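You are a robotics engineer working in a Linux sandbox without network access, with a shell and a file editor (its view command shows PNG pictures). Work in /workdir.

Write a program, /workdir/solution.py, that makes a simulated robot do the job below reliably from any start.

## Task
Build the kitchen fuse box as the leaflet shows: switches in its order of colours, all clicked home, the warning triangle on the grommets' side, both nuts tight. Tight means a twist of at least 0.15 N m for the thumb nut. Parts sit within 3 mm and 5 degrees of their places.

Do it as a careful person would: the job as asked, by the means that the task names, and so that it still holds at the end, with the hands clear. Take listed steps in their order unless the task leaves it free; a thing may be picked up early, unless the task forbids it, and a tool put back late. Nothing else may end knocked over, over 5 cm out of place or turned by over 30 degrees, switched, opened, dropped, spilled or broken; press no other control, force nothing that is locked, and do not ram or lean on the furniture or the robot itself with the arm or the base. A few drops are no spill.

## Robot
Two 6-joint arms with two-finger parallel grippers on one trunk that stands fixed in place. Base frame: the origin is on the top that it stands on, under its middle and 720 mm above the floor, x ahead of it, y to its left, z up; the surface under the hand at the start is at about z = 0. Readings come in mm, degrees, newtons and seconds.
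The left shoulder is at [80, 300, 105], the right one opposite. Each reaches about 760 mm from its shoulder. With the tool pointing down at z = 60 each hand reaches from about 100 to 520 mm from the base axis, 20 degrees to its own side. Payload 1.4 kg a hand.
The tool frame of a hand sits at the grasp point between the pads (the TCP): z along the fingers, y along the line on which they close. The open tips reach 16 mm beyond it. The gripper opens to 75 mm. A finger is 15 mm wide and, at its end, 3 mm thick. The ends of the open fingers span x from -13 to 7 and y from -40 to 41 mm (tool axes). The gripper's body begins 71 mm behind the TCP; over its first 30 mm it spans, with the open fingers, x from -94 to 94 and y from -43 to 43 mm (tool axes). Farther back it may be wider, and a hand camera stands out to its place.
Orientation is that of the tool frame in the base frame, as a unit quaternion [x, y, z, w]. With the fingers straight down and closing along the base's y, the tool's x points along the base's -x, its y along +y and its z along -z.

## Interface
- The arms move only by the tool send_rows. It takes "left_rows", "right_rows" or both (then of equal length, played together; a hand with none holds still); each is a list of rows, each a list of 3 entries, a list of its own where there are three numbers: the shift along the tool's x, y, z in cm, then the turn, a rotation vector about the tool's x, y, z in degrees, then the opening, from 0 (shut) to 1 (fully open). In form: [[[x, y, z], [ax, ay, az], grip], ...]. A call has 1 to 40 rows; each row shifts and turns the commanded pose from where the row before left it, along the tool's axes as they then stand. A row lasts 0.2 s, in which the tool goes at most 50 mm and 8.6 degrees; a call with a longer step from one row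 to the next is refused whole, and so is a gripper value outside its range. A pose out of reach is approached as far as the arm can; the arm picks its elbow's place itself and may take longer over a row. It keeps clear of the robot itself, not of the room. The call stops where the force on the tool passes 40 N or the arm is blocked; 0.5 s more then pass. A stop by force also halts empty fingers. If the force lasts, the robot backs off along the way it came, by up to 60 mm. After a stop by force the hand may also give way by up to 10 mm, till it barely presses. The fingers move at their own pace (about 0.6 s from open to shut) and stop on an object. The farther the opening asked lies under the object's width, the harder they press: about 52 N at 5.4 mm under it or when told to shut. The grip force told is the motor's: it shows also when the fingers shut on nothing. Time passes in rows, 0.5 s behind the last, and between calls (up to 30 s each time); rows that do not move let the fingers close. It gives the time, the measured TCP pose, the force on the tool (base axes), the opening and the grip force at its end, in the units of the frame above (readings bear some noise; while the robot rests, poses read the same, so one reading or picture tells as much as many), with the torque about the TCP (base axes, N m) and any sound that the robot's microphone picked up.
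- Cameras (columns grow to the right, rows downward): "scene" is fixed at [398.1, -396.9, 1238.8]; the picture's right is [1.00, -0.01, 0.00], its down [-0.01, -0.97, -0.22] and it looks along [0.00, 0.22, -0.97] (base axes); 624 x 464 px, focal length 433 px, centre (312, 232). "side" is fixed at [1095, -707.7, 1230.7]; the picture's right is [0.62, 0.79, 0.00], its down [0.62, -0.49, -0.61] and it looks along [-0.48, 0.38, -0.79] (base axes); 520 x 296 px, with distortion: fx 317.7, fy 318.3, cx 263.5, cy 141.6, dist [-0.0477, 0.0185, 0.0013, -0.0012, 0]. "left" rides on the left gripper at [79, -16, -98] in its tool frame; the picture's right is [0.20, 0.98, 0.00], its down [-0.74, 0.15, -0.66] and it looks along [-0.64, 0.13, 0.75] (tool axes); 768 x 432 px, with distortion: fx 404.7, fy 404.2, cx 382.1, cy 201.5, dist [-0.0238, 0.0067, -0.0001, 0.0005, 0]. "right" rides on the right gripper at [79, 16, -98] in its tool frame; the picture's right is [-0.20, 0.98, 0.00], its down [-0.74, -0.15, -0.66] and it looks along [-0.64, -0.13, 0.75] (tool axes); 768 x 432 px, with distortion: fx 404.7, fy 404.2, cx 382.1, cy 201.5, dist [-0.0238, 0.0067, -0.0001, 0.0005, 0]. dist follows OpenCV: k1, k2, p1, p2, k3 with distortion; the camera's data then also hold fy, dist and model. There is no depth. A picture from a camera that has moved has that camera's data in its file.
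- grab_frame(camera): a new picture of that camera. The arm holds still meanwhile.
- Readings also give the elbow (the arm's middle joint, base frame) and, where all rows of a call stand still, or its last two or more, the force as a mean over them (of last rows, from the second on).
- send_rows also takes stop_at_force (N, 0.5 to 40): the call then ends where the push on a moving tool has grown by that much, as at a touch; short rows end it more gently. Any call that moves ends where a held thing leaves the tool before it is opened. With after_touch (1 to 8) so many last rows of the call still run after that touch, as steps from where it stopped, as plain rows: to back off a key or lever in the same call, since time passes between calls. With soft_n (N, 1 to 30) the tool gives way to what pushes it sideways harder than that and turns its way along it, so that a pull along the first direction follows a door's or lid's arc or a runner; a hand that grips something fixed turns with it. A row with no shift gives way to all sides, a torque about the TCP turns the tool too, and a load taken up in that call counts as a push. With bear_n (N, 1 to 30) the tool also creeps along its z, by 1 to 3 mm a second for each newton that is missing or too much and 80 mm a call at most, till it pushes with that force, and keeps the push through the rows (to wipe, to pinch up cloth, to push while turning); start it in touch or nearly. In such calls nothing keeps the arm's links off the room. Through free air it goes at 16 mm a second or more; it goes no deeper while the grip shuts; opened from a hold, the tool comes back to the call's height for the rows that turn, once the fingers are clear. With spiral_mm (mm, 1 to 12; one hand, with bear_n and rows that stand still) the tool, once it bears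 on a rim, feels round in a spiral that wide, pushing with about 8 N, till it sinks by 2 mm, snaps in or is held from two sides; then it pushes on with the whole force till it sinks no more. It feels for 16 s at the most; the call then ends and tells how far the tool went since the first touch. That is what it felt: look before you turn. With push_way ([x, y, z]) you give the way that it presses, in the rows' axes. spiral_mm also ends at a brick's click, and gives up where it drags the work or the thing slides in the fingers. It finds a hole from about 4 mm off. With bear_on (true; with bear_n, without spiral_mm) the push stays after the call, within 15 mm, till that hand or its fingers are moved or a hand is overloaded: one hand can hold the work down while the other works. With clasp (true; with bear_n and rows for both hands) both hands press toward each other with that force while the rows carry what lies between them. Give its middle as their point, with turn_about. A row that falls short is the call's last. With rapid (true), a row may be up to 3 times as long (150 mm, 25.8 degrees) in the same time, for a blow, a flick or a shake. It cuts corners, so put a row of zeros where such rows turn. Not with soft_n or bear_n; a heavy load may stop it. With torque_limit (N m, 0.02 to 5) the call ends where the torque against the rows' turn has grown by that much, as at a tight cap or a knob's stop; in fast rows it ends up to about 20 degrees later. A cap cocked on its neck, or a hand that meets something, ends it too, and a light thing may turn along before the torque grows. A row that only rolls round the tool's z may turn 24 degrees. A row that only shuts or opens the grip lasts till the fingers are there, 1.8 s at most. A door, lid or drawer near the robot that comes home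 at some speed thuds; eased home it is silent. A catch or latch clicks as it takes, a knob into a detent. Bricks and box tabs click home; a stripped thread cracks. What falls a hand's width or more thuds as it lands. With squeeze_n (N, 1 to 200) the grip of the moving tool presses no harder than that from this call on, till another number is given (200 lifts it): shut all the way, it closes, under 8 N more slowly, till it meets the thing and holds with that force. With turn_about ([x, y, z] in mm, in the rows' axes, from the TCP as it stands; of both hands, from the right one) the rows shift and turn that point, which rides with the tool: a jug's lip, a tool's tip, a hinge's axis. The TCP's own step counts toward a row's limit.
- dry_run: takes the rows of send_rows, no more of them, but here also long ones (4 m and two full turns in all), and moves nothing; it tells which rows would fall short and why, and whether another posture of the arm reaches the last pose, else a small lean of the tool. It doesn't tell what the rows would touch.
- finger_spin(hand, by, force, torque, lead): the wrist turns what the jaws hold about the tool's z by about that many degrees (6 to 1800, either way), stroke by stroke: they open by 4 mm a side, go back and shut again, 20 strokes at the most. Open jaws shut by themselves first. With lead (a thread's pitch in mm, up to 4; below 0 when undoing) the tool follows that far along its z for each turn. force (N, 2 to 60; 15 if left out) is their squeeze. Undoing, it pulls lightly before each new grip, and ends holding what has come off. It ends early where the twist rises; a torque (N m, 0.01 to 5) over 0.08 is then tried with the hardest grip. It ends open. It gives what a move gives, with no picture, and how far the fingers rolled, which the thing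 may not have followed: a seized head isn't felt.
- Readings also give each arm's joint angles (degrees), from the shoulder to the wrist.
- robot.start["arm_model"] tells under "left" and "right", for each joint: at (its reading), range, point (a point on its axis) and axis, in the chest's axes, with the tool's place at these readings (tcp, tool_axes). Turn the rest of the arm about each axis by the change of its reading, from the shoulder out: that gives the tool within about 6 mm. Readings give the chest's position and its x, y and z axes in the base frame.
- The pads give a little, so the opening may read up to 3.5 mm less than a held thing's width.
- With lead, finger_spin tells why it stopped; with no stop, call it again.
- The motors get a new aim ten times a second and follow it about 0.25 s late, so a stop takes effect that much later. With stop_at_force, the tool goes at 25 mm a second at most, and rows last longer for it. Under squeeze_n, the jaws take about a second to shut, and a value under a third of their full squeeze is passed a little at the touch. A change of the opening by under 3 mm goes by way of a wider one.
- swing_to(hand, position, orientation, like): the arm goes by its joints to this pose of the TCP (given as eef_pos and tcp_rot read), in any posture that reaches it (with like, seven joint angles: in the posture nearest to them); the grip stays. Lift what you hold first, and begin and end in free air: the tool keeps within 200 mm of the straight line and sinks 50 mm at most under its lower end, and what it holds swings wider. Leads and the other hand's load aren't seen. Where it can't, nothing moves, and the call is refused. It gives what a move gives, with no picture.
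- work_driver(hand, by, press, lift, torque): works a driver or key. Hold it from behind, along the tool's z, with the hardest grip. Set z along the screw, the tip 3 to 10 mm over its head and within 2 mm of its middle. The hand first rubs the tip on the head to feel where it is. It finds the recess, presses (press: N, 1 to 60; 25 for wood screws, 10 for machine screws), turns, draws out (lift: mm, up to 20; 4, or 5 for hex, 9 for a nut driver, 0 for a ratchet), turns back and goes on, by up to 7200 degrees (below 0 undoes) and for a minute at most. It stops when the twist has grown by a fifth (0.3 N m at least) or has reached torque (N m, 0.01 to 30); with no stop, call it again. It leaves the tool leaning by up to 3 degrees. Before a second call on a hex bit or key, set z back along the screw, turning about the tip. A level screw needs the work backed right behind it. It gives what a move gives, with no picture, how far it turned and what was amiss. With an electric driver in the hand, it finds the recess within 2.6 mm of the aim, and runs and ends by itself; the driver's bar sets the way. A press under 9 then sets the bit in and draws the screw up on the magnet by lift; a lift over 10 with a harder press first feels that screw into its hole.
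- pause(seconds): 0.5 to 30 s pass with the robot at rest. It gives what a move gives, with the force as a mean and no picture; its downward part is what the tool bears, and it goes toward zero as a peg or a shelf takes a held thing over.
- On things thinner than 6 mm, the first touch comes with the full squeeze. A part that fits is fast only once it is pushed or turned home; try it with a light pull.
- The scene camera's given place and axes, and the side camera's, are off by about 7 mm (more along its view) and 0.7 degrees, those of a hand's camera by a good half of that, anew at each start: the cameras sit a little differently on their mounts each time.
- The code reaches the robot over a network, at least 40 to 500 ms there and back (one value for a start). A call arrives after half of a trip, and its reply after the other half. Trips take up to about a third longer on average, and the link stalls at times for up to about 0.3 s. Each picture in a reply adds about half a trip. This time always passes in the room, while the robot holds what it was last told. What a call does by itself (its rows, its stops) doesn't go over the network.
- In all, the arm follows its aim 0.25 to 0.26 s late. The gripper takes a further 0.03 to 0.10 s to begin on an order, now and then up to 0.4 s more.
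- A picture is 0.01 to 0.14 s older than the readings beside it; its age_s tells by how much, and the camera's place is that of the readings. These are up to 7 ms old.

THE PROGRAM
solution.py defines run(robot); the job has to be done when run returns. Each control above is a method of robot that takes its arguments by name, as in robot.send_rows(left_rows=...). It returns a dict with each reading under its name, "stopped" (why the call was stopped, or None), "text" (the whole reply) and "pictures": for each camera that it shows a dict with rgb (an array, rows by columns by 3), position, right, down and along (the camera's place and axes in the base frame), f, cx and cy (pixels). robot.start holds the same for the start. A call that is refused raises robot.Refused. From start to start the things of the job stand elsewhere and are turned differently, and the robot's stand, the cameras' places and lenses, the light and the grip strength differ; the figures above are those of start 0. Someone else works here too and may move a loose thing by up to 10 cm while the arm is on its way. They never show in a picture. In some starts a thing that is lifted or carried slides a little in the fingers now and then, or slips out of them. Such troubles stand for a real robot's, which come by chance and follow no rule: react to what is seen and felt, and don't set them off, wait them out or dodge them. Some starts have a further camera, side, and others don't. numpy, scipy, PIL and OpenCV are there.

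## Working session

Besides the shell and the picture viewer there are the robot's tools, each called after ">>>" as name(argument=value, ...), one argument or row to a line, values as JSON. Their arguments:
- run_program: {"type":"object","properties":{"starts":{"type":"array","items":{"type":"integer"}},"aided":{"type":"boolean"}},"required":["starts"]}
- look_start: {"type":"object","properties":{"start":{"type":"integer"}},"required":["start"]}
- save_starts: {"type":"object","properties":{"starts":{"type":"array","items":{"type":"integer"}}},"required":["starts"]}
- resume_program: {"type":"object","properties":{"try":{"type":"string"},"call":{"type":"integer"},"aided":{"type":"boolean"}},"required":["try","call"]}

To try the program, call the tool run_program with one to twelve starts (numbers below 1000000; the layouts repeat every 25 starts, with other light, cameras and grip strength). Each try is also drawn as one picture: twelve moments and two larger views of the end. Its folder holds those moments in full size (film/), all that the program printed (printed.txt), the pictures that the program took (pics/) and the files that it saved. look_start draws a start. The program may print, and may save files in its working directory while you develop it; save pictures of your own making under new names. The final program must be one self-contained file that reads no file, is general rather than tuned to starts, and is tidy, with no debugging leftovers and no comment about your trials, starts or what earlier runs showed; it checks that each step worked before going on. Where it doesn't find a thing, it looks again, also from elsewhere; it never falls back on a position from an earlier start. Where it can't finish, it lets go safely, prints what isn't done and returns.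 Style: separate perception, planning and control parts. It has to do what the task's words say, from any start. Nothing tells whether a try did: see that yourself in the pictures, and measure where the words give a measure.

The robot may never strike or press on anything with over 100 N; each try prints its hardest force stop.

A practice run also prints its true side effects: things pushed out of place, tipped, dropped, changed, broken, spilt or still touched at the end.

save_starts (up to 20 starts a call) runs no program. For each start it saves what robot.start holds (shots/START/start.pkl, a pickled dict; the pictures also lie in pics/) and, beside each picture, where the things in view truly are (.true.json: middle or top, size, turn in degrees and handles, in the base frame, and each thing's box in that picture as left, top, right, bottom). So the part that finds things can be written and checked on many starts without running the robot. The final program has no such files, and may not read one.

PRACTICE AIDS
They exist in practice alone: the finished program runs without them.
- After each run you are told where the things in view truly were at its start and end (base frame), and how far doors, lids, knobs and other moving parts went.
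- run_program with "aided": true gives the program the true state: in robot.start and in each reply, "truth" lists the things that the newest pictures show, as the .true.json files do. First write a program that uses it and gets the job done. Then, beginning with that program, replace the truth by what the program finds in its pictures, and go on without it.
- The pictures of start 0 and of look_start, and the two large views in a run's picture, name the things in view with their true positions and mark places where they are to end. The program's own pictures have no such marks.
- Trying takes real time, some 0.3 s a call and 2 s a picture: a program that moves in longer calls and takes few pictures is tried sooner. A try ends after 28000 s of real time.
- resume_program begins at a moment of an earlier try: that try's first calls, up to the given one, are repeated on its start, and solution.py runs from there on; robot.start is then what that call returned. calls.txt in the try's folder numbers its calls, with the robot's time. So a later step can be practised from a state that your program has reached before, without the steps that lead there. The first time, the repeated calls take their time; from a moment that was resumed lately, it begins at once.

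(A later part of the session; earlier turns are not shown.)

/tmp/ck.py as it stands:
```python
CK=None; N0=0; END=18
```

```bash
cd /workdir; cat src/40_world.py src/42_search.py
```

```text
# ======================================================================================================
# Perception: what is where
# ======================================================================================================


def on_table(pose, across, yaw, up=0.2, tilt=0.2):
    """Covariance for a thing that rests on the table at about a pose."""
    return covariance(spreads(across, up, tilt, yaw), inverse(pose) @ shift(*pose[:3, 3]))


class Piece(Link):
    """A thing whose pose is estimated.

    A part of the kit has a kind and a score for how well it has fitted; it is proven once it has been confirmed
    along another ray than the first.
    """

    def __init__(self, belief, shape, pose, spread, kind=None):
        super().__init__(belief, pose, spread)
        self.shape, self.kind, self.score, self.first_ray, self.proven = shape, kind, 0.0, None, False

    @property
    def middle(self):
        return apply(self.pose, self.shape.middle)

    @property
    def sure(self):
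        return self.parent is not None or self.proven and self.score > 1


class World:
    """The estimates of the hands, the box, the parts and what else stands on the table.

    Fences stand for ground that has not been surveyed: they are kept clear of, but hide nothing.
    """

    NOISE = np.diag(spreads(0.1, 0.1, 0.05, 0.05) ** 2)
    SLIP = np.r_[1, 0.15, 1, np.radians([0.5, 2.5, 0.5])]

    def __init__(self, robot, kinds):
        self.robot, self.kinds, self.belief = robot, kinds, Belief()
        self.hands = [Hand(self.belief, robot.start, side) for side in ('left', 'right')]
        self.cameras, self.gains = {hand.side: hand.camera for hand in self.hands}, {}
        self.box, self.parts, self.scenery, self.fences, self.lost_at = None, [], [], [], np.array([300.0, 0, 0])
        plate = Shape([block(both(36), both(100), (0, 20), BLACK), cylinder((0, 0), 26, (20, 120), BLACK)])
        self.fixtures = [rod(np.zeros(3), np.array([0.0, 0, top]), radius) for top, radius in ((900, 21), (85, 40), (40, 53))]
        self.fixtures += [Thing(plate, shift(*hand.model.base)) for hand in self.hands]

    @property
    def landmarks(self):
        """The box, and what sits in it and is nearly as large."""
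        return [self.box] + [part for part in self.parts if part.parent is self.box and part.shape.radius > 0.8 * self.box.shape.radius]

    def things(self, *left_out):
        pieces = [piece for piece in [self.box] + self.parts if piece is not None and piece not in left_out]
        return [Thing(piece.shape, piece.pose) for piece in pieces] + self.scenery + self.fixtures

    def screens(self, *left_out):
        """All that may hide a thing from a hand's camera."""
        return [Thing(hand.shape, hand.pose) for hand in self.hands] + self.things(*left_out)

    def space(self, *left_out):
        return Space(self.things(*left_out) + self.fences)

    def view(self, name):
        """A new view from a camera; one that stands fixed is at first taken to be about where its picture says."""
        view = View(self.robot.grab_frame(camera=name)['pictures'][name], self.gains.get(name))
        if name not in self.cameras:
            self.cameras[name] = Link(self.belief, view.pose, spreads(7, 10, 0.7, 0.7))
        view.camera = self.cameras[name]
        view.arms = [part for hand in self.hands for part in hand.body]
        view.pose, self.gains[name] = view.camera.pose, view.gains
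        return view

    def look(self, hand):
        """A new view from a hand's camera; the fingers in it tell how the camera sits."""
        view = self.view(hand.side)
        terms = carried([(hand.camera, np.eye(6))], inverse(hand.camera.local), -1)
        prior = self.belief.spread(terms) + 4 * self.NOISE
        held = [Thing(part.shape, part.pose) for part in self.parts if part.parent is hand]
        fit = align(view, Thing(hand.shape, hand.pose), held, prior)
        if fit.good:
            self.belief.update(terms, prior, fit)
        view.pose = hand.camera.pose
        return view

    def _prior(self, view, piece):
        """The terms and the covariance of the twist by which a piece may show off its place; its distance shows only by its size."""
        terms = piece.terms() + carried(view.camera.terms(), inverse(view.pose) @ piece.pose, -1)
        depth = np.r_[(apply(inverse(piece.pose), view.pose[:3, 3]) - piece.shape.middle) * 0.22 / piece.shape.radius, 0, 0, 0]
        return terms, self.belief.spread(terms) + self.NOISE + np.outer(depth, depth)

    def refine(self, view, piece, guess=None):
        """Fits a piece to a view, beginning at a guessed pose if there is one, and takes the fit in if it is good."""
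        terms, prior = self._prior(view, piece)
        twist = np.zeros(6) if guess is None else to_twist(inverse(piece.pose) @ guess)
        fit = align(view, Thing(piece.shape, piece.pose), self.screens(piece), prior, twist)
        if fit.good:
            self.belief.update(terms, prior, fit)
            view.pose = view.camera.pose
        return fit

    def track(self, view, part, slack):
        """Refines a part that may have moved by a covariance; it is taken to have done so if that fits clearly better."""
        prior = self._prior(view, part)[1]
        near = align(view, Thing(part.shape, part.pose), self.screens(part), prior)
        if near.score < part.kind.par + 0.2:
            far = align(view, Thing(part.shape, part.pose), self.screens(part), prior + slack)
            if not near.good or far.score > near.score + 0.12:
                self.belief.loosen(part, slack)
        return self.refine(view, part)

    def add(self, kind, pose, doubt, score, ray):
        part = Piece(self.belief, kind.shape, pose, on_table(pose, doubt, doubt), kind)
        part.score, part.first_ray = score, ray
        self.parts.append(part)
        return part

    def forget(self, part):
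        self.lost_at = part.middle
        self.parts.remove(part)
        self.belief.remove(part)

    def loose(self, kind=None):
        """The parts that are neither held nor in their seats, of one kind or of all."""
        return [part for part in self.parts if part.parent is None and kind in (None, part.kind)]

    def missing(self, kinds):
        return [kind for kind in kinds if sum(part.kind is kind for part in self.parts) < kind.count]

    def unsure(self, kinds):
        return [kind for kind in kinds if sum(part.kind is kind and part.sure for part in self.parts) < kind.count]

    def attach(self, part, hand, grasp):
        """The fingers have shut on a part, which centres it and turns it square between them."""
        miss = to_twist(inverse(part.pose @ grasp.pose) @ hand.pose) * [1, 0, 1, 0, 1, 0]
        part.parent, part.local = hand, inverse(grasp.pose @ from_twist(miss))
        self.belief.reset(part, covariance(self.SLIP + [0, 0.2, 0, 0.005, 0, 0.005], inverse(part.local) @ shift(*PAD)))

    def track_held(self, view, part):
        """Refines a held part, which may have slid in the fingers."""
        slip = covariance(self.SLIP, inverse(part.local) @ shift(*PAD))
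        self.belief.loosen(part, slip)
        return self.track(view, part, 16 * slip)

    def put_down(self, part):
        """A held part now rests on the table, in the way that is nearest to its pose."""
        part.local, part.parent = part.kind.laid(part.pose), None
        self.belief.reset(part, on_table(part.local, 3, 4))

    def take_out(self, part):
        """A part in the box is no longer counted as sitting in its seat."""
        part.local, part.parent = part.pose, None
        self.belief.reset(part, spreads(2, 2, 3, 3))

    def put_in(self, part):
        """A held part now sits in the box."""
        part.parent, part.local = self.box, inverse(self.box.pose) @ part.pose
        self.belief.reset(part, spreads(1.2, 1.2, 1, 1))

# ======================================================================================================
# Perception: finding things
# ======================================================================================================

WORK_AREA = np.array([380, 680])
UNSURVEYED = Thing(Shape([block((-200, 900), both(1300), (0, 85), GREY),
                          prism('y', [(400, 85), (900, 85), (900, 190), (600, 190)], *both(1300), GREY)]), np.eye(4))


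def rightness(view, shape, pose, screens):
    """How much better a shape suits a view at a pose than turned round."""
    return preference(view, Thing(shape, pose), Thing(shape, pose @ HALF_TURN), screens)


def best_fit(view, shape, candidates, screens, across):
    """The best good fit, and its pose, from candidate poses on the table; (NO_FIT, None) where there is none."""
    def fitted(pose):
        fit = align(view, Thing(shape, pose), screens, on_table(pose, across, 5, across / 2, across / 4))
        return (fit, pose @ from_twist(fit.twist)) if fit.good else (NO_FIT, None)

    fit, pose = max(map(fitted, candidates), key=lambda result: result[0].score, default=(NO_FIT, None))
    return fitted(pose @ HALF_TURN) if fit.good and rightness(view, shape, pose, screens) < 0 else (fit, pose)


def find_box(view, screens, expected=None):
    """Where the fuse box's base is in a view, anywhere before the robot or about at an expected pose; None if it isn't."""
    if expected is None:
        centre, radius, yaws = np.array([330.0, 0]), (230, 420), range(0, 360, 10)
    else:
        centre, radius, yaws = expected[:2, 3], 90, yaw_of(expected) + np.arange(-15, 16, 5)
    shape = base_shape()
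    found = template_search(view, shape, [turn('z', yaw) for yaw in yaws], centre, radius, screens)
    return best_fit(view, shape, [pose for _, pose in found], screens, 8 if expected is None else 16)[1]


def find_stands(view, box, screens):
    """The leaflet stands in a view; they face the robot."""
    stands, shape, headings = [], stand_shape(), [turn('z', yaw) for yaw in range(-110, -69, 5)]
    for _ in range(2):
        found = [(score, Thing(shape, pose)) for y in (-600, 0, 600) for score, pose in
                 template_search(view, shape, headings, box[:2, 3] + [90, y], (130, 300), screens + stands, 1)]
        score, stand = max(found, key=lambda result: result[0])
        if score < 0.5:
            break
        stand.pose = stand.pose @ from_twist(align(view, stand, screens + stands, on_table(stand.pose, 12, 3)).twist)
        stands.append(stand)
    return stands


def shown_share(view, thing, screens):
    return in_sight(view, view.pose, screens, upper_points(thing)).mean()


def see_through(view, thing, margin=3):
    """Share of a thing's place in a view that shows the bare table for a margin around, though the thing should hide it."""
    offset = thing.middle - view.pose[:3, 3]
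    if offset @ view.pose[:3, 2] < 0.5 * np.linalg.norm(offset):
        return 0.0
    grid = pixel_grid(view, thing, 900)
    _, colour, _, owner = cast([thing], view.pose[:3, 3], view.rays(grid))
    opaque = (owner == 0) & (colour[:, None] != [WOOD, PALE_WOOD, BROWN, GLASS, BRASS, NICKEL]).any(2).all(1)
    columns, rows = grid.reshape(-1, 2)[opaque].astype(int).T
    return float((view.bareness[rows, columns] > 1.2 + margin * view.focal[0] / np.linalg.norm(offset)).sum() / (opaque.sum() + 40))


def spill(view, thing, colour):
    """Share of a narrow band round a thing in a view that shows a colour, as it would if the thing were part of a larger one."""
    scale = view.focal[0] / np.linalg.norm(thing.middle - view.pose[:3, 3])
    body = painted(thing.shape, np.ones(len(thing.shape.solids)), np.zeros(3), view.project(apply(thing.pose, thing.shape.corners)), view.size)
    apart = cv2.distanceTransform((body < 0).astype(np.uint8), cv2.DIST_L2, 3) - 1
    tones = tone(view.rgb[(apart > 2 * scale) & (apart < 7 * scale)])
    return float((likeness(tones, colour) > np.maximum(likeness(tones, BROWN), 0.3)).sum() / (len(tones) + 1))


def remoteness(box, points):
    """About 0 for points within the working ground round the box, and 1 at its border."""
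    return (((points - box.middle)[..., :2] / [400, 600]) ** 12).sum(-1)


class Sighting(Thing):
    """A kind of part that fits a view at a pose, where its key colour shows at a pixel."""

    def __init__(self, kind, seed, score, pose):
        super().__init__(kind.shape, pose)
        self.kind, self.seed, self.score = kind, seed, score

    def clashes(self, thing):
        def enters(a, b):
            points = apply(inverse(b.pose) @ a.pose, a.shape.skin)
            return ((points > b.shape.corners.min(0) + 3.5) & (points < b.shape.corners.max(0) - 3.5)).all(1).any()

        if self.kind.holder and thing.shape is self.kind.holder.shape:
            return False
        return enters(self, thing) or enters(thing, self) or np.linalg.norm(self.middle - thing.middle) < 9


class Review:
    """Checks the loose parts in a view, forgets those that are gone and looks for those that are missing.

    A part that fits badly or is not proven yet has to compete with all that looks alike. A new part must not stand
    where one of the witnesses, which are earlier views, shows the bare table.
    """

    STEP = 3
    RANGE = 520
    LIKELY = 0.88

    def __init__(self, world, view, witnesses=()):
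        self.world, self.view, self.witnesses, self.origin = world, view, list(witnesses), view.pose[:3, 3]
        self.confirmed, self.doubted = [], {}
        for part in sorted(world.loose(), key=self._distance):
            self._check(part)
        self.wanted = world.unsure(world.kinds) + [part.kind for part in self.doubted]
        if self.wanted:
            self._search()
        for part, score in self.doubted.items():
            part.proven |= score > 0
            part.score -= 0.2 * (score == 0 and shown_share(view, part, world.screens(part)) > 0.6)
            if part.score < self.LIKELY - 0.05:
                world.forget(part)
        self.confirmed = [part for part in self.confirmed if part in world.parts]

    def _distance(self, thing):
        return np.linalg.norm(thing.middle - self.origin)

    def _merit(self, kind, pose, fit):
        """1 for a fit at its kind's par; less for a part that would have been knocked over or lies far off."""
        doubts = 0.15 * (pose[2, 2] < 0.7 and not kind.holder) + 0.3 * min(remoteness(self.world.box, pose[:3, 3]), 1.5)
        return 1 + fit.score - kind.par - doubts if fit.good else 0.0

    def _check(self, part):
        world, view = self.world, self.view
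        share = shown_share(view, part, world.screens(part))
        if share < 0.2 or self._distance(part) > self.RANGE:
            return
        fit = world.track(view, part, on_table(part.pose, 4, 5)) if share > 0.5 else world.refine(view, part)
        if rightness(view, part.shape, part.pose, world.screens(part)) < -0.15 if fit.good else see_through(view, part) > 0.2:
            return world.forget(part)
        if fit.good:
            self.confirmed.append(part)
        score = self._merit(part.kind, part.pose, fit)
        anew = not part.proven and unit(part.middle - self.origin) @ part.first_ray < 0.975
        if share > 0.6:
            part.score = max(part.score, score)
            part.proven |= anew and score > 1.25
            if not fit.good or anew and not part.proven:
                self.doubted[part] = score

    def _search(self):
        view, size = self.view, self.view.size // self.STEP
        self.pixels = (np.stack(np.meshgrid(np.arange(size[0]), np.arange(size[1])), -1) + 0.5) * self.STEP - 0.5
        self.rays = view.rays(self.pixels)
        tones = tone(cv2.resize(view.rgb, tuple(size), interpolation=cv2.INTER_AREA))
        self.likes = {colour: likeness(tones, colour) for colour in PALETTE}
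        self.best = np.max(list(self.likes.values()), 0)
        ground = view.on_level(self.pixels, 20).reshape(size[1], size[0], 3)
        distance = np.linalg.norm(ground - self.origin, axis=2)
        self.areas = (self.STEP * distance / view.focal[0]) ** 2
        self.open = (distance < self.RANGE + 60) & (np.abs(ground[..., :2] - self.world.box.pose[:2, 3]) < WORK_AREA + 50).all(2)
        self._explain(self.world.things(*self.doubted) + view.arms)
        for family in ('bright', 'dark', 'pale'):
            if any(kind.family == family for kind in self.wanted):
                for sighting in self._sightings([kind for kind in self.world.kinds if kind.family == family]):
                    self._adopt(sighting)
            self._explain([part for part, score in self.doubted.items() if part.kind.family == family and score])

    def _explain(self, things):
        covered = cast(things, self.origin, self.rays)[3].reshape(self.open.shape) >= 0
        self.open &= cv2.dilate(covered.astype(np.uint8), np.ones((3, 3))) == 0

    def _seeds(self, kind):
        """The middles of the unexplained patches that have the kind's key colour and a likely size, largest first.

        A holder has no such patch; it is screwed down square to the box, and its pattern is scanned for.
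        """
        if not kind.grasps:
            headings = [turn('z', yaw_of(self.world.box.pose) + angle) for angle in (0, 90)]
            centre = self.view.on_level(self.view.size * [0.5, 0.4], 0)[0, :2]
            found = template_search(self.view, kind.shape, headings, centre, 220, self.world.screens(), 1)
            return [self.view.project(apply(pose, kind.key_point)) for score, pose in found if score > 0.27]
        like = self.likes[kind.key]
        count, labels = cv2.connectedComponents((self.open & (like > 0.45) & (like > 0.7 * self.best)).astype(np.uint8))
        areas = np.bincount(labels.ravel(), self.areas.ravel())
        likely = [label for label in range(1, count) if 0.12 < areas[label] / kind.key_area < 5]
        return [self.pixels[labels == label].mean(0) for label in sorted(likely, key=lambda label: -areas[label])[:4]]

    def _sighting(self, kind, seed):
        rivals = [part for part, score in self.doubted.items() if not score or cast([part], self.origin, self.view.rays(seed))[3][0] == 0]
        screens, sightings = self.world.screens(*rivals), []
        for rest, shape in zip(kind.rests, kind.guises):
            anchor, upright = apply(rest, kind.key_point), rest is kind.rests[0]
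            poses = [turn('z', yaw) @ shift(*-anchor[:2]) @ rest for yaw in range(0, 360 // len(kind.twins) if upright else 360, 12)]
            found = template_search(self.view, shape, poses, self.view.on_level(seed, anchor[2])[0, :2], 24, screens, 2)
            poses = [pose for score, pose in found if score > 0.27 and self._possible(Thing(kind.shape, pose), screens, 0.25)]
            fit, pose = best_fit(self.view, shape, poses[:1 + (upright or bool(kind.holder))], screens, 4)
            score = self._merit(kind, pose, fit) if fit.good else 0
            if score > self.LIKELY and self._possible(Thing(kind.shape, kind.laid(pose)), screens, 0.12 + max(score - 1, 0) / 2):
                sightings.append(Sighting(kind, seed, score - 0.8 * max(spill(self.view, Thing(shape, pose), kind.key) - 0.1, 0), pose))
        return max((sighting for sighting in sightings if sighting.score > self.LIKELY), key=lambda sighting: sighting.score, default=None)

    def _possible(self, thing, screens, tolerance):
        return ((np.abs(thing.middle - self.world.box.middle)[:2] < WORK_AREA).all() and shown_share(self.view, thing, screens) > 0.45
                and see_through(self.view, thing) < tolerance and all(see_through(witness, thing, 4.5) < tolerance for witness in self.witnesses))

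    def _sightings(self, rivals):
        """Sightings of the wanted kinds among some rivals, and of the other rivals at the same places; the best first."""
        found = []
        for kind in sorted(rivals, key=lambda kind: kind not in self.wanted):
            for seed in self._seeds(kind):
                near = [other for other in found if np.linalg.norm(other.seed - seed) * self._distance(other) < 22 * self.view.focal[0]]
                if (near or kind in self.wanted) and not any(other.kind is kind and other.score > 1.1 for other in near):
                    found += filter(None, [self._sighting(kind, seed)])
        return sorted(found, key=lambda sighting: -sighting.score)

    def _adopt(self, sighting):
        """Adds a part for a sighting, in the place of less likely ones if need be."""
        world, kind = self.world, sighting.kind
        losers = [part for part in self.doubted if sighting.clashes(part)]
        if any(self.doubted[part] > sighting.score - 0.06 for part in losers) or any(map(sighting.clashes, world.things(*self.doubted))):
            return
        if not world.missing([kind]) and not any(part.kind is kind for part in losers):
            losers += sorted(world.loose(kind), key=lambda part: part.score)[:1]
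            if not losers or losers[-1].kind is not kind or losers[-1].score > sighting.score - 0.06:
                return
        for part in losers:
            world.forget(part)
            self.doubted.pop(part, None)
        ray = unit(sighting.middle - self.origin)
        if kind.holder and sighting.pose[2, 2] > 0.9 and world.missing([kind.holder]):
            world.add(kind.holder, kind.holder.laid(sighting.pose), 5, sighting.score, ray)
        part = world.add(kind, kind.laid(sighting.pose), 10, sighting.score, ray)
        if not world.refine(self.view, part, sighting.pose).good:
            return world.forget(part)
        self._explain([part])


class Ground:
    """What a series of views has shown of the table, cell by cell."""

    PITCH = 10

    def __init__(self, world):
        self.world = world
        xs, ys = (middle + np.arange(-half, half + 1, self.PITCH) for middle, half in zip(world.box.middle, WORK_AREA))
        self.cells = np.stack(np.meshgrid(xs, ys, [0]), -1)[:, :, 0]
        self.bare, self.pale = np.zeros((2,) + self.cells.shape[:2], bool)
        self.looks, self.views = 2.0 * self._under([fence for fence in world.fences if fence is not UNSURVEYED]), {}

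    def _under(self, things):
        covered = np.zeros(self.bare.shape, np.uint8)
        for thing in things:
            corners = (apply(thing.pose, thing.shape.corners) - self.cells[0, 0])[:, :2] / self.PITCH
            cv2.fillConvexPoly(covered, cv2.convexHull(np.rint(corners).astype(np.int32)), 1)
        return cv2.dilate(covered, np.ones((3, 3))) > 0

    def _hidden(self, things, origin, which):
        hidden = np.zeros(which.shape, bool)
        hidden[which] = cast(things, origin, unit(self.cells[which] - origin))[3] >= 0
        return hidden

    def take_in(self, view):
        origin, pixels = view.pose[:3, 3], view.project(self.cells)
        distance = np.linalg.norm(self.cells - origin, axis=2)
        shown = view.inside(pixels) & ((self.cells - origin) @ view.pose[:3, 2] > 0.3 * distance) & (origin[2] > 0.3 * distance)
        shown &= ~self._hidden(view.arms, origin, shown)
        self.bare |= shown & (cv2.remap(view.bareness, pixels.astype(np.float32), None, cv2.INTER_NEAREST) > 4 * view.focal[0] / distance)
        self.pale |= shown & (likeness(tone(view.sample(pixels)), WHITE) > 0.6)
        self.looks += shown & (distance < Review.RANGE - 60)
        self.views[view] = shown

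    def _foreign(self):
        """The cells at which something showed that is neither the table nor a known thing, and those under known things."""
        things = self.world.things()
        foreign, taken = np.zeros(self.bare.shape, bool), self._under(things)
        for view, shown in self.views.items():
            asked = shown & ~self.bare & ~taken & ~foreign
            foreign |= asked & ~self._hidden(things, view.pose[:3, 3], asked)
        return foreign, taken

    def next_target(self, near):
        """Points where a look is most likely to find something, with a liking for those close to a point."""
        foreign, taken = self._foreign()
        doubt = np.where(self.bare, 0.004, np.where(foreign, 1, 0.15)) * ~taken * 0.25 ** self.looks
        doubt = np.maximum(doubt, self._under([part for part in self.world.loose() if not part.sure]) * 0.5 ** self.looks)
        doubt /= 1 + 10 * remoteness(self.world.box, self.cells)
        chances = np.sqrt(cv2.GaussianBlur(doubt, (0, 0), 5)) / (1 + np.linalg.norm(self.cells - near, axis=2) / 400)
        around = np.linalg.norm(self.cells - self.cells.reshape(-1, 3)[chances.argmax()], axis=2)
        self.looks += 0.7 * (around < 80)
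        weights = (doubt * np.exp(-(around / 110) ** 2)).ravel() + 1e-30
        return self.cells.reshape(-1, 3)[np.random.default_rng(0).choice(len(weights), 30, p=weights / weights.sum())] + [0, 0, 15]

    def fences(self):
        """Blocks over foreign things, high ones over pale things, and beyond the ground that was surveyed."""
        foreign = cv2.morphologyEx(self._foreign()[0].astype(np.uint8), cv2.MORPH_OPEN, np.ones((3, 3))) > 0
        tall = cv2.morphologyEx((foreign & self.pale).astype(np.uint8), cv2.MORPH_OPEN, np.ones((5, 5))) > 0
        blocks = [block((-200, 900), (side * WORK_AREA[1], side * 1300) + self.world.box.pose[1, [3, 3]], (0, 130), GREY) for side in (-1, 1)]
        for mask, height in ((foreign, 28), (tall, 150)):
            for column in range(0, mask.shape[1], 3):
                ends = np.flatnonzero(np.diff(np.r_[0, mask[:, column:column + 3].any(1), 0])).reshape(-1, 2)
                xs = self.cells[0, column, 0] + np.array([-0.5, 2.5]) * self.PITCH
                blocks += [block(xs, self.cells[0, 0, 1] + (run - 0.5) * self.PITCH, (0, height), GREY) for run in ends]
        return [Thing(Shape([solid]), np.eye(4)) for solid in blocks]
```

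```bash
cd /workdir; ls runs | tail -30; ls runs/029_start5 | head -30; grep -n -E "green earth|Trying|===" runs/029_start5/trace.txt | cut -c1-220 | head -70
```

```text
017_start0
018_start0
019_start0
020_start0
021_start0
022_start0
023_start0
024_start0
025_start0
026_start0
027_start0
027_start1
027_start2
027_start3
028_start0
028_start1
028_start2
028_start6
029_start0
029_start10
029_start11
029_start12
029_start19
029_start2
029_start20
029_start3
029_start4
029_start5
029_start6
029_start8
calls.txt
ck_0_154.bin
ck_1_223.bin
film
film.png
log.pkl
pics
printed.txt
solution.py
trace.txt
3:  [33 t=85] survey 36 ['blue neutral bar', 'green earth bar', 'cable grommet', 'red main switch', 'surge protector base']
40:    [71 t=235] ADD green earth bar [ 129. -147.   11.] [0. 0. 1.] 1.04 est-true [ 4.7  1.3 -0.8] yaw 0.6 tilt 0
43:    [74 t=247] FORGET green earth bar [ 129. -146.   11.] 1.10
44:    [74 t=247] ADD green earth bar [ 131. -146.   11.] [0. 0. 1.] 1.21 est-true [ 6.7  1.9 -0.9] yaw -0.5 tilt 0
61:    [119 t=416] fit green earth bar edges 0.31 of 281, colours 0.55 [-0.56  1.23  0.21 -0.   -0.02  0.17] BAD est-true [ 5.   2.6 -0.5] yaw 0.3 tilt 0
90:  PART green earth bar [ 129. -146.   12.] 1.01 True est-true [ 5.3  2.3 -0.5] yaw 0.3 tilt 0
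94:[154 t=536] === seat 0 blue neutral bar wall 1307 robot 370
129:[223 t=709] === seat 1 green earth bar wall 1556 robot 517
130:  [223 t=709] take green earth bar [ 130. -146.   12.] right slant 11 width 14 at [ 2.19  0.   23.29]
131:    [226 t=722] fit green earth bar edges 0.58 of 263, colours 0.82 [ 0.17  1.46 -1.    0.31 -0.09 -0.22]  est-true [ 4.4  1.7 -0.5] yaw 0.1 tilt 0
132:    [229 t=732] fit green earth bar edges 0.01 of 259, colours 0.10 [ 0.21 -1.    0.08  0.02 -0.01 -1.64] BAD est-true [90.3 -8.6 -0.5] yaw 1.0 tilt 0
133:    [229 t=732] FORGET green earth bar [ 128. -146.   11.] 1.25
134:    [229 t=732] ADD green earth bar [  41. -134.   11.] [0. 0. 1.] 1.33 est-true [ 3.4  3.2 -0.9] yaw -0.6 tilt 0
135:Trying again, as the green earth bar is not seen where it was.
136:Trying again, as there is no way to take the green earth bar.
137:Trying again, as there is no way to take the green earth bar.
138:Trying again, as there is no way to take the green earth bar.
139:Trying again, as there is no way to take the green earth bar.
140:Trying again, as there is no way to take the green earth bar.
141:Trying again, as there is no way to take the green earth bar.
142:Trying again, as there is no way to take the green earth bar.
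143:Trying again, as there is no way to take the green earth bar.
144:Trying again, as there is no way to take the green earth bar.
145:Trying again, as there is no way to take the green earth bar.
146:Trying again, as there is no way to take the green earth bar.
147:Trying again, as there is no way to take the green earth bar.
148:Trying again, as there is no way to take the green earth bar.
149:Stopped, as the green earth bar could not be fitted.
150:Not done: green earth bar, cable grommet, cable grommet, red main switch, surge protector base, black leakage switch, purple breaker, blue breaker, yellow breaker, orange breaker, green breaker, busbar comb, surge ca
```

```bash
cd /workdir; cat dev/ck.py dev/t.sh dev/pic.py dev/ed.py dev/rp.py dev/pr.py; ls dev
```

```text
exec(open('/workdir/dev/env.py').read())
exec(open('/workdir/dev/x_dev.py').read())
import types
def loadck(f):
    class U(pickle.Unpickler): pass
    return load(open(f,'rb').read(),None)
#!/bin/bash
# t.sh RUN FROM TO [width]
sed -n "/$2/,/$3/p" /workdir/runs/$1/trace.txt | sed 's/  */ /g; s/edges //; s/colours //; s/est-true/ET/; s/ tilt 0$//; s/\[ /[/g; s/(right hand): the torque.*//; s/send_rows {} //; s/\[0. 0. 1.\]/up/; s/ t=[0-9]*//' | cut -c1-${4:-150}
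"""pic.py RUN CALL.. : montage of the pictures taken at these calls -> view/a.png"""
import sys,pickle,glob,cv2,numpy as np
d='/workdir/runs/'+sys.argv[1]; L=pickle.load(open(d+'/log.pkl','rb'))
pics=sorted((f for f in glob.glob(d+'/pics/*.png') if not f.split('/')[-1].startswith('000')),key=lambda f:int(f.split('/')[-1].split('_')[0]))
P=dict(zip([l[3] for l in L if l[0]=='grab_frame'],pics))
ims=[]
for a in sys.argv[2:]:
    n=min(P,key=lambda k:abs(k-int(a))); im=cv2.imread(P[n]); im=cv2.resize(im,(768,432)) if im.shape[:2]!=(432,768) else im
    cv2.putText(im,str(n),(3,20),0,0.7,(0,255,255),2); ims.append(im)
while len(ims)%2 and len(ims)>1: ims.append(ims[0]*0)
cv2.imwrite('/workdir/view/a.png',ims[0] if len(ims)==1 else np.vstack([np.hstack(ims[i:i+2]) for i in range(0,len(ims),2)]))
def _p(f): return f if f.startswith('/') else '/workdir/'+f if '/' in f else '/workdir/src/'+f
def sub(f,a,b,n=1):
    s=open(_p(f)).read(); assert s.count(a)>=1,(f,a); open(_p(f),'w').write(s.replace(a,b) if n==0 else s.replace(a,b,n))
def cut(f,a,b,new):
    s=open(_p(f)).read(); i=s.index(a); j=s.index(b,i+1) if b else len(s); open(_p(f),'w').write(s[:i]+new+s[j:])
"""rp.py RUN:SEAT:CALLS.. : exact replay of a run with the solution that made it; dumps all fits of parts to /tmp/cases/RUN.pkl"""
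import sys,os,pickle,glob,cv2
import base64; RUNS=sys.argv[1:]
class Refused(Exception): pass
class Play:
    Refused=Refused
    def __init__(s,d):
        s.log=pickle.load(open(d+'/log.pkl','rb')); s.start=s.log[0][2]; s.i=0
        pics=sorted((f for f in glob.glob(d+'/pics/*.png') if not f.split('/')[-1].startswith('000')),key=lambda f:int(f.split('/')[-1].split('_')[0]))
        s.pics=dict(zip([i for i,l in enumerate(s.log) if l[0]=='grab_frame'],pics))
    def __getattr__(s,n):
        def call(**k):
            s.i+=1
            if s.i>s.end: raise SystemExit
            if s.i>=len(s.log) or s.log[s.i][0]!=n: print('DIVERGED',s.i,n,file=sys.__stdout__); raise SystemExit
            o=s.log[s.i][2]
            if o=='refused': raise Refused()
            if n=='grab_frame': s.file=s.pics[s.i]; o=dict(o,pictures={k['camera']:dict(s.start['pictures'][k['camera']],rgb=cv2.imread(s.file)[:,:,::-1])})
            return o
        return call
for d in RUNS:
    d,seat,calls=d.split(':'); d='/workdir/runs/'+d; SOL=d+'/solution.py'; G={'__name__':'sol'}; exec(compile(open(SOL).read(),SOL,'exec'),G); r=Play(d); C=[]
    if seat: ck=glob.glob(f'{d}/ck_{seat}_*.bin')[0]; G['CK']=base64.b64encode(open(ck,'rb').read()); r.i=G['N0']=int(ck[:-4].split('_')[-1])
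    r.end=r.i+int(calls); World=G['World']; old=World.refine
    G['dump']=lambda *a: None
    def refine(w,v,p,guess=None):
        if not hasattr(v,'file'): v.file=r.file
        terms=p.terms()+G['carried'](v.camera.terms(),G['inverse'](v.pose)@p.pose,-1)
        c=dict(n=r.i,file=v.file,pose=v.pose,gains=v.gains,lens={a:b for a,b in r.start['pictures'][v.file.split('_')[-1][:-4]].items() if a!='rgb'},name=p.kind.name if p.kind else 'box',thing=p.pose,guess=guess,prior=w._prior(v,p)[1],
               hands=[(h.opening,h.pose) for h in w.hands],box=w.box.pose,parts=[(q.kind.name,q.pose) for q in w.parts if q is not p],scenery=[t.pose for t in w.scenery],
               state='loose' if p.parent is None else 'seat' if p.parent is w.box else 'held',truth=[t for t in G['D']['r'].truth or [] if p.kind and G['match'](p.kind,t['name'])])
        f=old(w,v,p,guess); c.update(fit=(f.support,f.cover,f.size,f.good),twist=f.twist); C.append(c); return f
    World.refine=refine; os.makedirs('/tmp/rp'+d[-3:],exist_ok=True); os.chdir('/tmp/rp'+d[-3:])
    try: G['run'](r)
    except SystemExit: sys.stdout=sys.__stdout__
    os.chdir('/workdir'); os.makedirs('/tmp/cases',exist_ok=True); pickle.dump(C,open('/tmp/cases/'+os.path.basename(d)+'-'+seat+'.pkl','wb')); print(d,len(C),r.i,len(r.log))
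"""pr.py RUN.. : perception-only replay of a survey run"""
exec(open('/workdir/dev/ck.py').read())
class Log:
    Refused=Exception
    def __init__(s,d):
        s.log=pickle.load(open(d+'/log.pkl','rb')); s.start=s.log[0][2]; s.n=0; s.t=0; s.wall=0; s.seen=list(s.start.get('truth') or [])
        pics=sorted((f for f in glob.glob(d+'/pics/*.png') if not f.split('/')[-1].startswith('000')),key=lambda f:int(f.split('/')[-1].split('_')[0]))
        s.pics=dict(zip([i for i,l in enumerate(s.log) if l[0]=='grab_frame'],pics))
        for l in s.log[1:]:
            for t in (l[2].get('truth') or []) if l[0]=='grab_frame' else []:
                if not any(u['name']==t['name'] and (t['name'] not in('thumb nut','cable grommet') or np.linalg.norm(np.subtract(u['centre'],t['centre']))<15) for u in s.seen): s.seen.append(t)
    def swing_to(s,**k): return s.start
    def grab_frame(s,camera):
        assert camera in s.pics[s.n]
        return {'pictures':{camera:dict(s.start['pictures'][camera],rgb=cv2.imread(s.pics[s.n])[:,:,::-1])}}
def views(d):
    """yields (job, view) for each survey view"""
    r=Log(d); job=Job(r); D.update(r=r,job=job,t0=time.time(),quiet=1); w=job.world; scenes=0
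    for i,(m,a,o,_) in enumerate(r.log):
        r.n=i
        if i==0 or o=='refused': continue
        if m!='grab_frame':
            side=a.get('hand') or ('left' if 'left_rows' in a else 'right'); job.workers[w.hands[side=='right']].arm.read(o); continue
        c=a['camera']
        if c=='scene':
            scenes+=1; v=w.view(c)
            if scenes==1:
                p=find_box(v,v.arms+w.fixtures); w.box=Piece(w.belief,base_shape(),p,on_table(p,30,5)); w.refine(v,w.box)
            elif scenes==2: w.refine(v,w.box); w.scenery=find_stands(v,w.box.pose,v.arms+w.things())
            if scenes>1: yield job,v
            continue
        v=w.look(w.hands[c=='right'])
        if scenes<2:
            g=find_box(v,w.screens(w.box),w.box.pose)
            if g is not None: w.refine(v,w.box,g)
        else:
            w.refine(v,w.box); v.file=r.pics[i]; yield job,v
if __name__=='__main__':
    install()
    for d in sys.argv[1:]:
        k=0; W=[]
        for job,v in views(d):
            if hasattr(v,'file'):
                t0=time.time(); k+=1; Review(job.world,v,W); print(k,v.file[-14:],f'{time.time()-t0:.1f}s')
                if not job.world.unsure(job.kinds): break
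            W.append(v)
        report(job); print('missing',[k.name for k in job.world.missing(job.world.kinds)])
D.json
aim.py
ba.py
base.py
body.pkl
boxes.pkl
build.sh
cal7.pkl
cam.py
ck.py
core.py
crop.py
cs.py
d1.py
d2.py
d3.py
dims.py
ds.py
ed.py
env.py
fit1.pkl
fitkin.py
init.pkl
kin.py
lib.py
maps.py
mk.sh
mont.py
obs6.pkl
pic.py
pmodels.py
pr.py
rec.py
replay.py
rp.py
sfm.py
sfm2.out
sfm2.py
show.py
t.sh
t1.py
t10.py
t11.py
t12.py
t13.py
t2.py
t3.py
t4.py
t5.py
t6.py
t7.py
t8.py
t9.py
tdiag.py
tp.py
tpall.sh
x1.py
x2.py
x3.py
x4.py
x5.py
x_dev.py
x_h.py
x_rec.py
```

```bash
cd /workdir; cat src/15_kinematics.py; cat dev/env.py; sed -n 1,80p src/20_models.py
```

```text
class Kinematics:
    """One arm's geometry: a turret, three parallel joints and two wrist joints whose axes meet."""

    USED = [0, 1, 3, 4, 5, 6]

    def __init__(self, start, side):
        model = start['arm_model'][side]
        chest = frame(start['chest axes'], start['chest position'])
        self.side = side
        self.home = np.array(model['at'], float)[self.USED]
        self.limits = np.array(model['range'], float)[self.USED]
        self.points = apply(chest, np.array(model['point'])[self.USED])
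        self.axes = unit(np.array(model['axis'])[self.USED] @ chest[:3, :3].T)
        self.tool = chest @ frame(model['tool_axes'], model['tcp'])
        self.base = self.points[0] * [1, 1, 0]
        along = np.linalg.lstsq(np.c_[self.axes[4], -self.axes[5]], self.points[5] - self.points[4], rcond=None)[0]
        self.wrist = self.points[4] + along[0] * self.axes[4]
        self.radial = np.cross(self.axes[1], self.axes[0])
        self.screws = np.zeros((6, 4, 4))
        self.screws[:, :3, :3], self.screws[:, :3, 3] = np.cross(np.eye(3), self.axes[:, None]), np.cross(self.points, self.axes)

    def chain(self, joints):
        """Tool poses, points on the joint axes and the axes, for an array of postures."""
        angles = np.radians(np.asarray(joints, float) - self.home)[..., None, None]
        motions = np.eye(4) + np.sin(angles) * self.screws + (1 - np.cos(angles)) * (self.screws @ self.screws)
        for index in range(1, 6):
            motions[..., index, :, :] = motions[..., index - 1, :, :] @ motions[..., index, :, :]
        points, axes = (motions[..., :3, :3] @ vectors[..., None] for vectors in (self.points, self.axes))
        return motions[..., 5, :, :] @ self.tool, points[..., 0] + motions[..., :3, 3], axes[..., 0]

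    def forward(self, joints):
        return self.chain(joints)[0]

    def jacobian(self, joints):
        """Twist of the tool in its own frame for each degree of each joint."""
        tool, points, axes = self.chain(joints)
        rotation = tool[:3, :3].T
        return np.radians(np.vstack([rotation @ np.cross(axes, tool[:3, 3] - points).T, rotation @ axes.T]))

    def solve(self, poses):
        """Postures for an array of tool poses, with the elbow up; NaN where there is none."""
        def angle(axis, a, b):
            return np.arctan2((np.cross(a, b) * axis).sum(-1), (a * b).sum(-1) - (a * axis).sum(-1) * (b * axis).sum(-1))

        def rotated(axis, by, vector):
            by = by[..., None]
            parallel = (vector * axis).sum(-1, keepdims=True) * axis
            return parallel + (vector - parallel) * np.cos(by) + np.cross(axis, vector) * np.sin(by)

        def flat(vector):
            return vector @ self.radial + 1j * (vector @ up)

        up, pitch, yaw, roll = self.axes[[0, 1, 4, 5]]
        motion = np.asarray(poses) @ inverse(self.tool)
        wrist = motion[..., :3, :3] @ self.wrist + motion[..., :3, 3] - self.base
        first = angle(up, self.wrist - self.base, wrist)
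        wrist, new_roll, rolled = (rotated(up, -first, v) for v in (wrist, motion[..., :3, :3] @ roll, motion[..., :3, :3] @ yaw))
        new_yaw = unit(np.cross(new_roll, pitch)) * np.sign(np.cross(roll, pitch) @ yaw)
        bend = angle(pitch, yaw, new_yaw)
        fifth = angle(new_yaw, rotated(pitch, bend, roll), new_roll)
        sixth = angle(new_roll, new_yaw, rolled)
        upper, fore = flat(self.points[2] - self.points[1]), flat(self.points[3] - self.points[2])
        goal = flat(wrist + self.base - self.points[1]) + flat(self.points[3] - self.wrist) * np.exp(-1j * bend)
        cosine = (abs(goal) ** 2 - abs(upper) ** 2 - abs(fore) ** 2) / (2 * abs(upper * fore))
        third = np.arccos(np.where(np.abs(cosine) < 1, cosine, np.nan)) + np.angle(fore / upper)
        second = np.angle(upper + fore * np.exp(-1j * np.nan_to_num(third))) - np.angle(goal)
        steps = np.stack([first, second, third, bend - second - third, fifth, sixth], -1)
        return (self.home + np.degrees(steps) + 180) % 360 - 180

    def leeway(self, joints):
        """Degrees left to the nearest joint limit; negative where there is no posture."""
        return np.nan_to_num(np.minimum(joints - self.limits[:, 0], self.limits[:, 1] - joints).min(-1), nan=-90)

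    def weight(self, joints):
        """Rough torque of the arm's own weight on each joint, in N m."""
        tool, points, axes = self.chain(joints)
        masses = np.array([1.0, 0.9, 0.4, 0.4, 0.8])
        centres = np.array([points[1:3].mean(0), points[2:4].mean(0), points[4], points[5], apply(tool, [-44, 0, -100])])
        torques = np.einsum('mjk,jk->mj', np.cross(centres[:, None] - points, [0, 0, -9.81e-3]), axes)
        return masses @ np.tril(torques, 1)
import sys,pickle,json,time,glob,os
sys.path.insert(0,'/workdir/dev')
for _f in sorted(glob.glob('/workdir/src/[0-9]*.py')): exec(compile(open(_f).read(),_f,'exec'))
from mont import mont
np.set_printoptions(precision=2,suppress=True,linewidth=200)
_s=open('/workdir/dev/core.py').read(); exec(_s[_s.index('def toview'):])
def start(s): return pickle.load(open(f'/workdir/shots/{s}/start.pkl','rb'))
def truth(s): return json.load(open(f'/workdir/shots/{s}/pics/000_scene.true.json'))['things']

# ======================================================================================================
# Models of the parts and of the hand
#
# A part's origin is the middle of its underside. In the box's frame x runs along the rail, from the
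# main switch to the last breaker, and y points from the grommets to the bars.
# ======================================================================================================

WOOD = (190, 155, 120)
PALE_WOOD = (228, 192, 142)
DARK_WOOD = (135, 108, 84)
BROWN = (95, 70, 38)
SHADOW = (38, 27, 18)
WHITE = (250, 240, 236)
GREY = (190, 186, 191)
STEEL = (105, 102, 104)
SLATE = (88, 86, 94)
BLACK = (48, 46, 47)
PITCH_BLACK = (12, 11, 11)
GLASS = (143, 127, 110)
NICKEL = (170, 160, 150)
BRASS = (152, 113, 54)
COPPER = (135, 66, 33)
TEAL = (55, 155, 162)
RED = (215, 48, 42)
ORANGE = (262, 132, 50)
YELLOW = (262, 200, 55)
GREEN = (85, 165, 88)
DEEP_GREEN = (52, 120, 54)
BLUE = (60, 103, 205)
DEEP_BLUE = (34, 72, 165)
PURPLE = (126, 73, 180)
PALETTE = (WOOD, BRASS, COPPER, WHITE, GREY, SLATE, BLACK, TEAL, RED, ORANGE, YELLOW, GREEN, DEEP_GREEN, BLUE, DEEP_BLUE, PURPLE)

FLOOR = 15.0
RAIL = 18.6
WALL_TOP = 36.0
POCKETS = ((-25.0, 64.0), (55.0, 64.0))
NOTCHES = ((-55.0, -83.5), (0.0, -83.5))
STUDS = ((-85.0, 64.0), (85.0, -64.0))
STUD_TOP = 99.0
SHOULDER = 48.0
NOSE_TOP = 72.5
SOCKET_Y = -35.1
COVER_TOP = 51.0
COLLAR_TOP = 67.5
NUT_HEIGHT = 16.3


def decal(xs, ys, height, colour):
    return block(xs, ys, (height, height + 0.1), colour)


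def base_shape():
    span = (FLOOR, WALL_TOP)
    solids = [block(both(113), both(94.5), (0, 12), DARK_WOOD), block(both(105), both(85), (12, FLOOR), GREY),
              block(both(105), (82, 85), span, GREY), block(both(90.5), both(11.8), (FLOOR, FLOOR + 1), STEEL)]
    cuts = [-105] + [x + side for x, _ in NOTCHES for side in both(12.6)] + [105]
    solids += [block(cuts[i:i + 2], (-85, -82), span, GREY) for i in (0, 2, 4)]
    for side in (-1, 1):
        stop = [(side * x, z) for x, z in ((90.5, FLOOR), (98.3, FLOOR), (98.3, 45), (92.2, 45), (90.5, 40))]
        solids += [block((side * 102, side * 105), both(85), span, GREY), prism('y', stop, *both(21), BLACK),
                   block(both(90.5), (side * 11.8, side * 18), (FLOOR, 22.2), STEEL)]
    for centre in STUDS:
        solids += [cylinder(centre, 6.1, (FLOOR, 85), GREY), cylinder(centre, 2.9, (85, STUD_TOP), BRASS, sides=8)]
    for (x, y), colour in zip(POCKETS, (DEEP_BLUE, DEEP_GREEN)):
        solids.append(decal((x - 30.7, x + 30.7), (y - 7.8, y + 7.8), FLOOR, colour))
        for side in (-1, 1):
            solids += [block((x - 32.7, x + 32.7), (y + side * 7.8, y + side * 9.8), (FLOOR, 21), GREY),
                       block((x + side * 30.7, x + side * 32.7), (y - 7.8, y + 7.8), (FLOOR, 21), GREY)]
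    return Shape(solids, 4)


def module_body(poles):
    xs = both(9 * poles - 0.3)
    solids = [block(xs, both(41), (6, SHOULDER), WHITE), block(xs, (-41, -18), (0, 6), WHITE), block(xs, (18, 41), (0, 6), WHITE)]
    for x in 18 * (np.arange(poles) - (poles - 1) / 2):
        solids += [cylinder((x, y), 3.6, (SHOULDER, SHOULDER + 0.1), SLATE, sides=8) for y in (-27.6, 32.1)]
        solids.append(decal((x - 4.5, x + 4.5), (SOCKET_Y - 2.6, SOCKET_Y + 2.6), SHOULDER, STEEL))
    return solids
```

```bash
cd /workdir; python dev/pic.py 029_start5 226 229; sed -n 80,205p src/20_models.py
```

```text
    return solids


def switch_shape(colour, poles=1):
    half = 9 * poles - 0.3
    return Shape(module_body(poles) + [
        block(both(half), both(22.5), (SHOULDER, NOSE_TOP), WHITE),
        decal(both(half - 0.5), (15.5, 21.4), NOSE_TOP, colour),
        decal(both(half - 1.8), (-18.7, -1), NOSE_TOP, BLACK),
        block(both(half - 1.8), (-17, -8.5), (NOSE_TOP, 79.5), colour)])


def surge_base_shape():
    solids = module_body(1)
    for side in (-1, 1):
        clip = [(side * y, z) for y, z in ((19.5, SHOULDER), (22.7, SHOULDER), (22.7, 57), (21, 57), (19.5, 53.5))]
        solids += [prism('x', clip, *both(8.7), WHITE), decal(both(3), (side * 9, side * 11), SHOULDER, COPPER)]
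    return Shape(solids)


def cartridge_shape():
    return Shape([block(both(8.5), both(19), (0, 24), TEAL), decal(both(4.1), both(5.1), 24, WHITE)], 2)


def bar_shape(colour):
    screws = [cylinder((9 * (i - 2.5), 0), 2.8, (22.2, 22.3), NICKEL, sides=8) for i in range(6)]
    return Shape([block(both(30), both(7), (0, 16), colour), block(both(27), both(3.9), (16, 22.2), BRASS)] + screws, 2)


def grommet_shape():
    cheeks = [block(both(15.9), (side * 2.05, side * 6.45), (0, 20.3), BLACK) for side in (-1, 1)]
    return Shape(cheeks + [block(both(11.8), both(2.05), (0, 20.3), BLACK)], 2)


def comb_shape():
    tooth = np.array([(-3, 8.8), (3, 8.8), (3, 1.8), (1.1, 0), (-1.1, 0), (-3, 1.8)])
    teeth = [prism('y', tooth + (18 * (i - 2.5), 0), *both(0.7), COPPER) for i in range(6)]
    return Shape([block(both(52.7), both(4.6), (8.8, 13.5), SLATE), block(both(9.8), both(4.8), (13.5, 25.6), SLATE)] + teeth, 2)


def cover_shape():
    top, inner = (COVER_TOP - 2, COVER_TOP), (90.2, 23.8)
    solids = [prism('z', [(-58, -78), (-25.5, -78), (-41.8, -49)], COVER_TOP, COVER_TOP + 0.1, YELLOW)]
    solids += [cylinder(centre, 4, (COVER_TOP, COVER_TOP + 0.1), STEEL) for centre in STUDS]
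    for side in (-1, 1):
        solids += [block(both(104.8), (side * inner[1], side * 85), top, WHITE),
                   block((side * inner[0], side * 104.8), both(inner[1]), top, WHITE),
                   block(both(104.8), (side * 82.5, side * 85), (0, top[0]), WHITE),
                   block((side * 102.3, side * 104.8), both(85), (0, top[0]), WHITE),
                   block(both(93.6), (side * inner[1], side * 27.2), (COVER_TOP, COLLAR_TOP), WHITE),
                   block((side * inner[0], side * 93.6), both(inner[1]), (COVER_TOP, COLLAR_TOP), WHITE)]
    return Shape(solids, 4)


def nut_shape():
    return Shape([cylinder((0, 0), 12.45, (4.9, NUT_HEIGHT), BLACK, sides=20), cylinder((0, 0), 8.1, (0, 4.9), BLACK),
                  cylinder((0, 0), 3.3, (NUT_HEIGHT, NUT_HEIGHT + 0.1), PITCH_BLACK)], 2)


def window_shape():
    return Shape([block(both(94.6), both(27.1), (4.5, 6.7), GLASS), block(both(19.2), both(5.1), (6.7, 17.5), GREY)])


def holder_shape(floor=0):
    solids = [decal(both(53.5), both(2), floor + 11.9, SHADOW)]
    for side in (-1, 1):
        for xs, ys in ((both(59.5), (side * 2, side * 14)), ((side * 53.5, side * 59.5), both(2))):
            solids += [block(xs, ys, (floor, floor + 11.9), BROWN), decal(xs, ys, floor + 11.9, PALE_WOOD)]
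    return Shape(solids)


def stand_shape(slope=33.5, width=420, length=324):
    """A leaflet on its sloping stand; the origin is the middle of its lower edge and it rises along y."""
    depth, height = length * np.cos(np.radians(slope)), length * np.sin(np.radians(slope))
    return Shape([prism('x', [(0, 0), (depth, height - 4), (depth - 2, height), (-2, 4)], *both(width / 2), WHITE),
                  prism('x', [(6, 0), (depth, 0), (depth, height - 8)], *both(width / 2 - 12), WHITE, sharp=False)], 8)


def along(start, end):
    """A pose at one point whose z points to another."""
    way = unit(end - start)
    across = unit(np.cross(way, [0.3, 0.9, 0.1]))
    return frame([across, np.cross(way, across), way], start)


def rod(start, end, radius):
    """A round bar between two points, as a thing."""
    return Thing(Shape([cylinder((0, 0), radius, (0, np.linalg.norm(end - start)), SLATE, sides=8)]), along(start, end))


# A finger's sections in the tool's frame: z, its back and front edge's x, and its inner and outer face's distance from the pad.
FINGER = np.array([(-66.9, -81.2, 6.3, 3, 26), (-48.7, -62.6, 6.4, 3.1, 22.7), (-7.6, -24.8, 6.6, 0.3, 5.7),
                   (4.8, -13.9, 6.6, -0.2, 4.2), (14.8, -4.5, 6.7, -0.2, 2.1)])
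TIP = 15.7
PAD = np.array([0.0, 0.0, 11.5])
FINGERTIP = np.array([1.0, 0.0, TIP])
FULL_OPENING = 75.3


@functools.lru_cache(maxsize=200)
def hand_shape(opening):
    """Fingers and gripper body in the tool's frame, the pads this far apart."""
    solids = [block((-94, 9), both(max(opening / 2 + 36, 48)), (-100, -64), BLACK, sharp=False)]
    for side in (-1, 1):
        rings = [[(x, side * (opening / 2 + y), z) for x, y in rectangle((back, front), (inner, outer))]
                 for z, back, front, inner, outer in FINGER]
        solids += [Solid(b, a, BLACK, sharp=b[0][2] > -40) for a, b in zip(rings, rings[1:])]
    return Shape(solids)


@functools.lru_cache(maxsize=200)
def hand_hull(opening, pitch=3.0):
    """Balls (x, y, z, radius) that cover the hand and its camera, with more room to spare away from the tips."""
    balls = [(88, y, -108, 27) for y in both(17)] + [(45, 0, -120, 25), (-44, 0, -125, 42), (-44, 0, -195, 65)]
    balls += [(x, y, -80, 19) for x in np.linspace(-80, -4, 5) for y in np.linspace(-34, 34, 4)]
    balls += [(x, side * (opening / 2 + y), -56, 11) for x in (-85, -72) for side in (-1, 1) for y in (5, 17)]
    z = TIP
    while z > FINGER[0, 0] - 5:
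        back, front, inner, outer = (np.interp(z, FINGER[:, 0], column) for column in FINGER.T[1:])
        step = pitch + (16 - z) / 10
        spare = np.clip((4 - z) * 0.07, 0, 4)
        balls += [(x, side * (opening / 2 + y), z, spare) for side in (-1, 1) for y in (max(inner, spare), outer)
                  for x in np.linspace(back, front, int((front - back) / step) + 2)]
        z -= step
    return np.array(balls)
```

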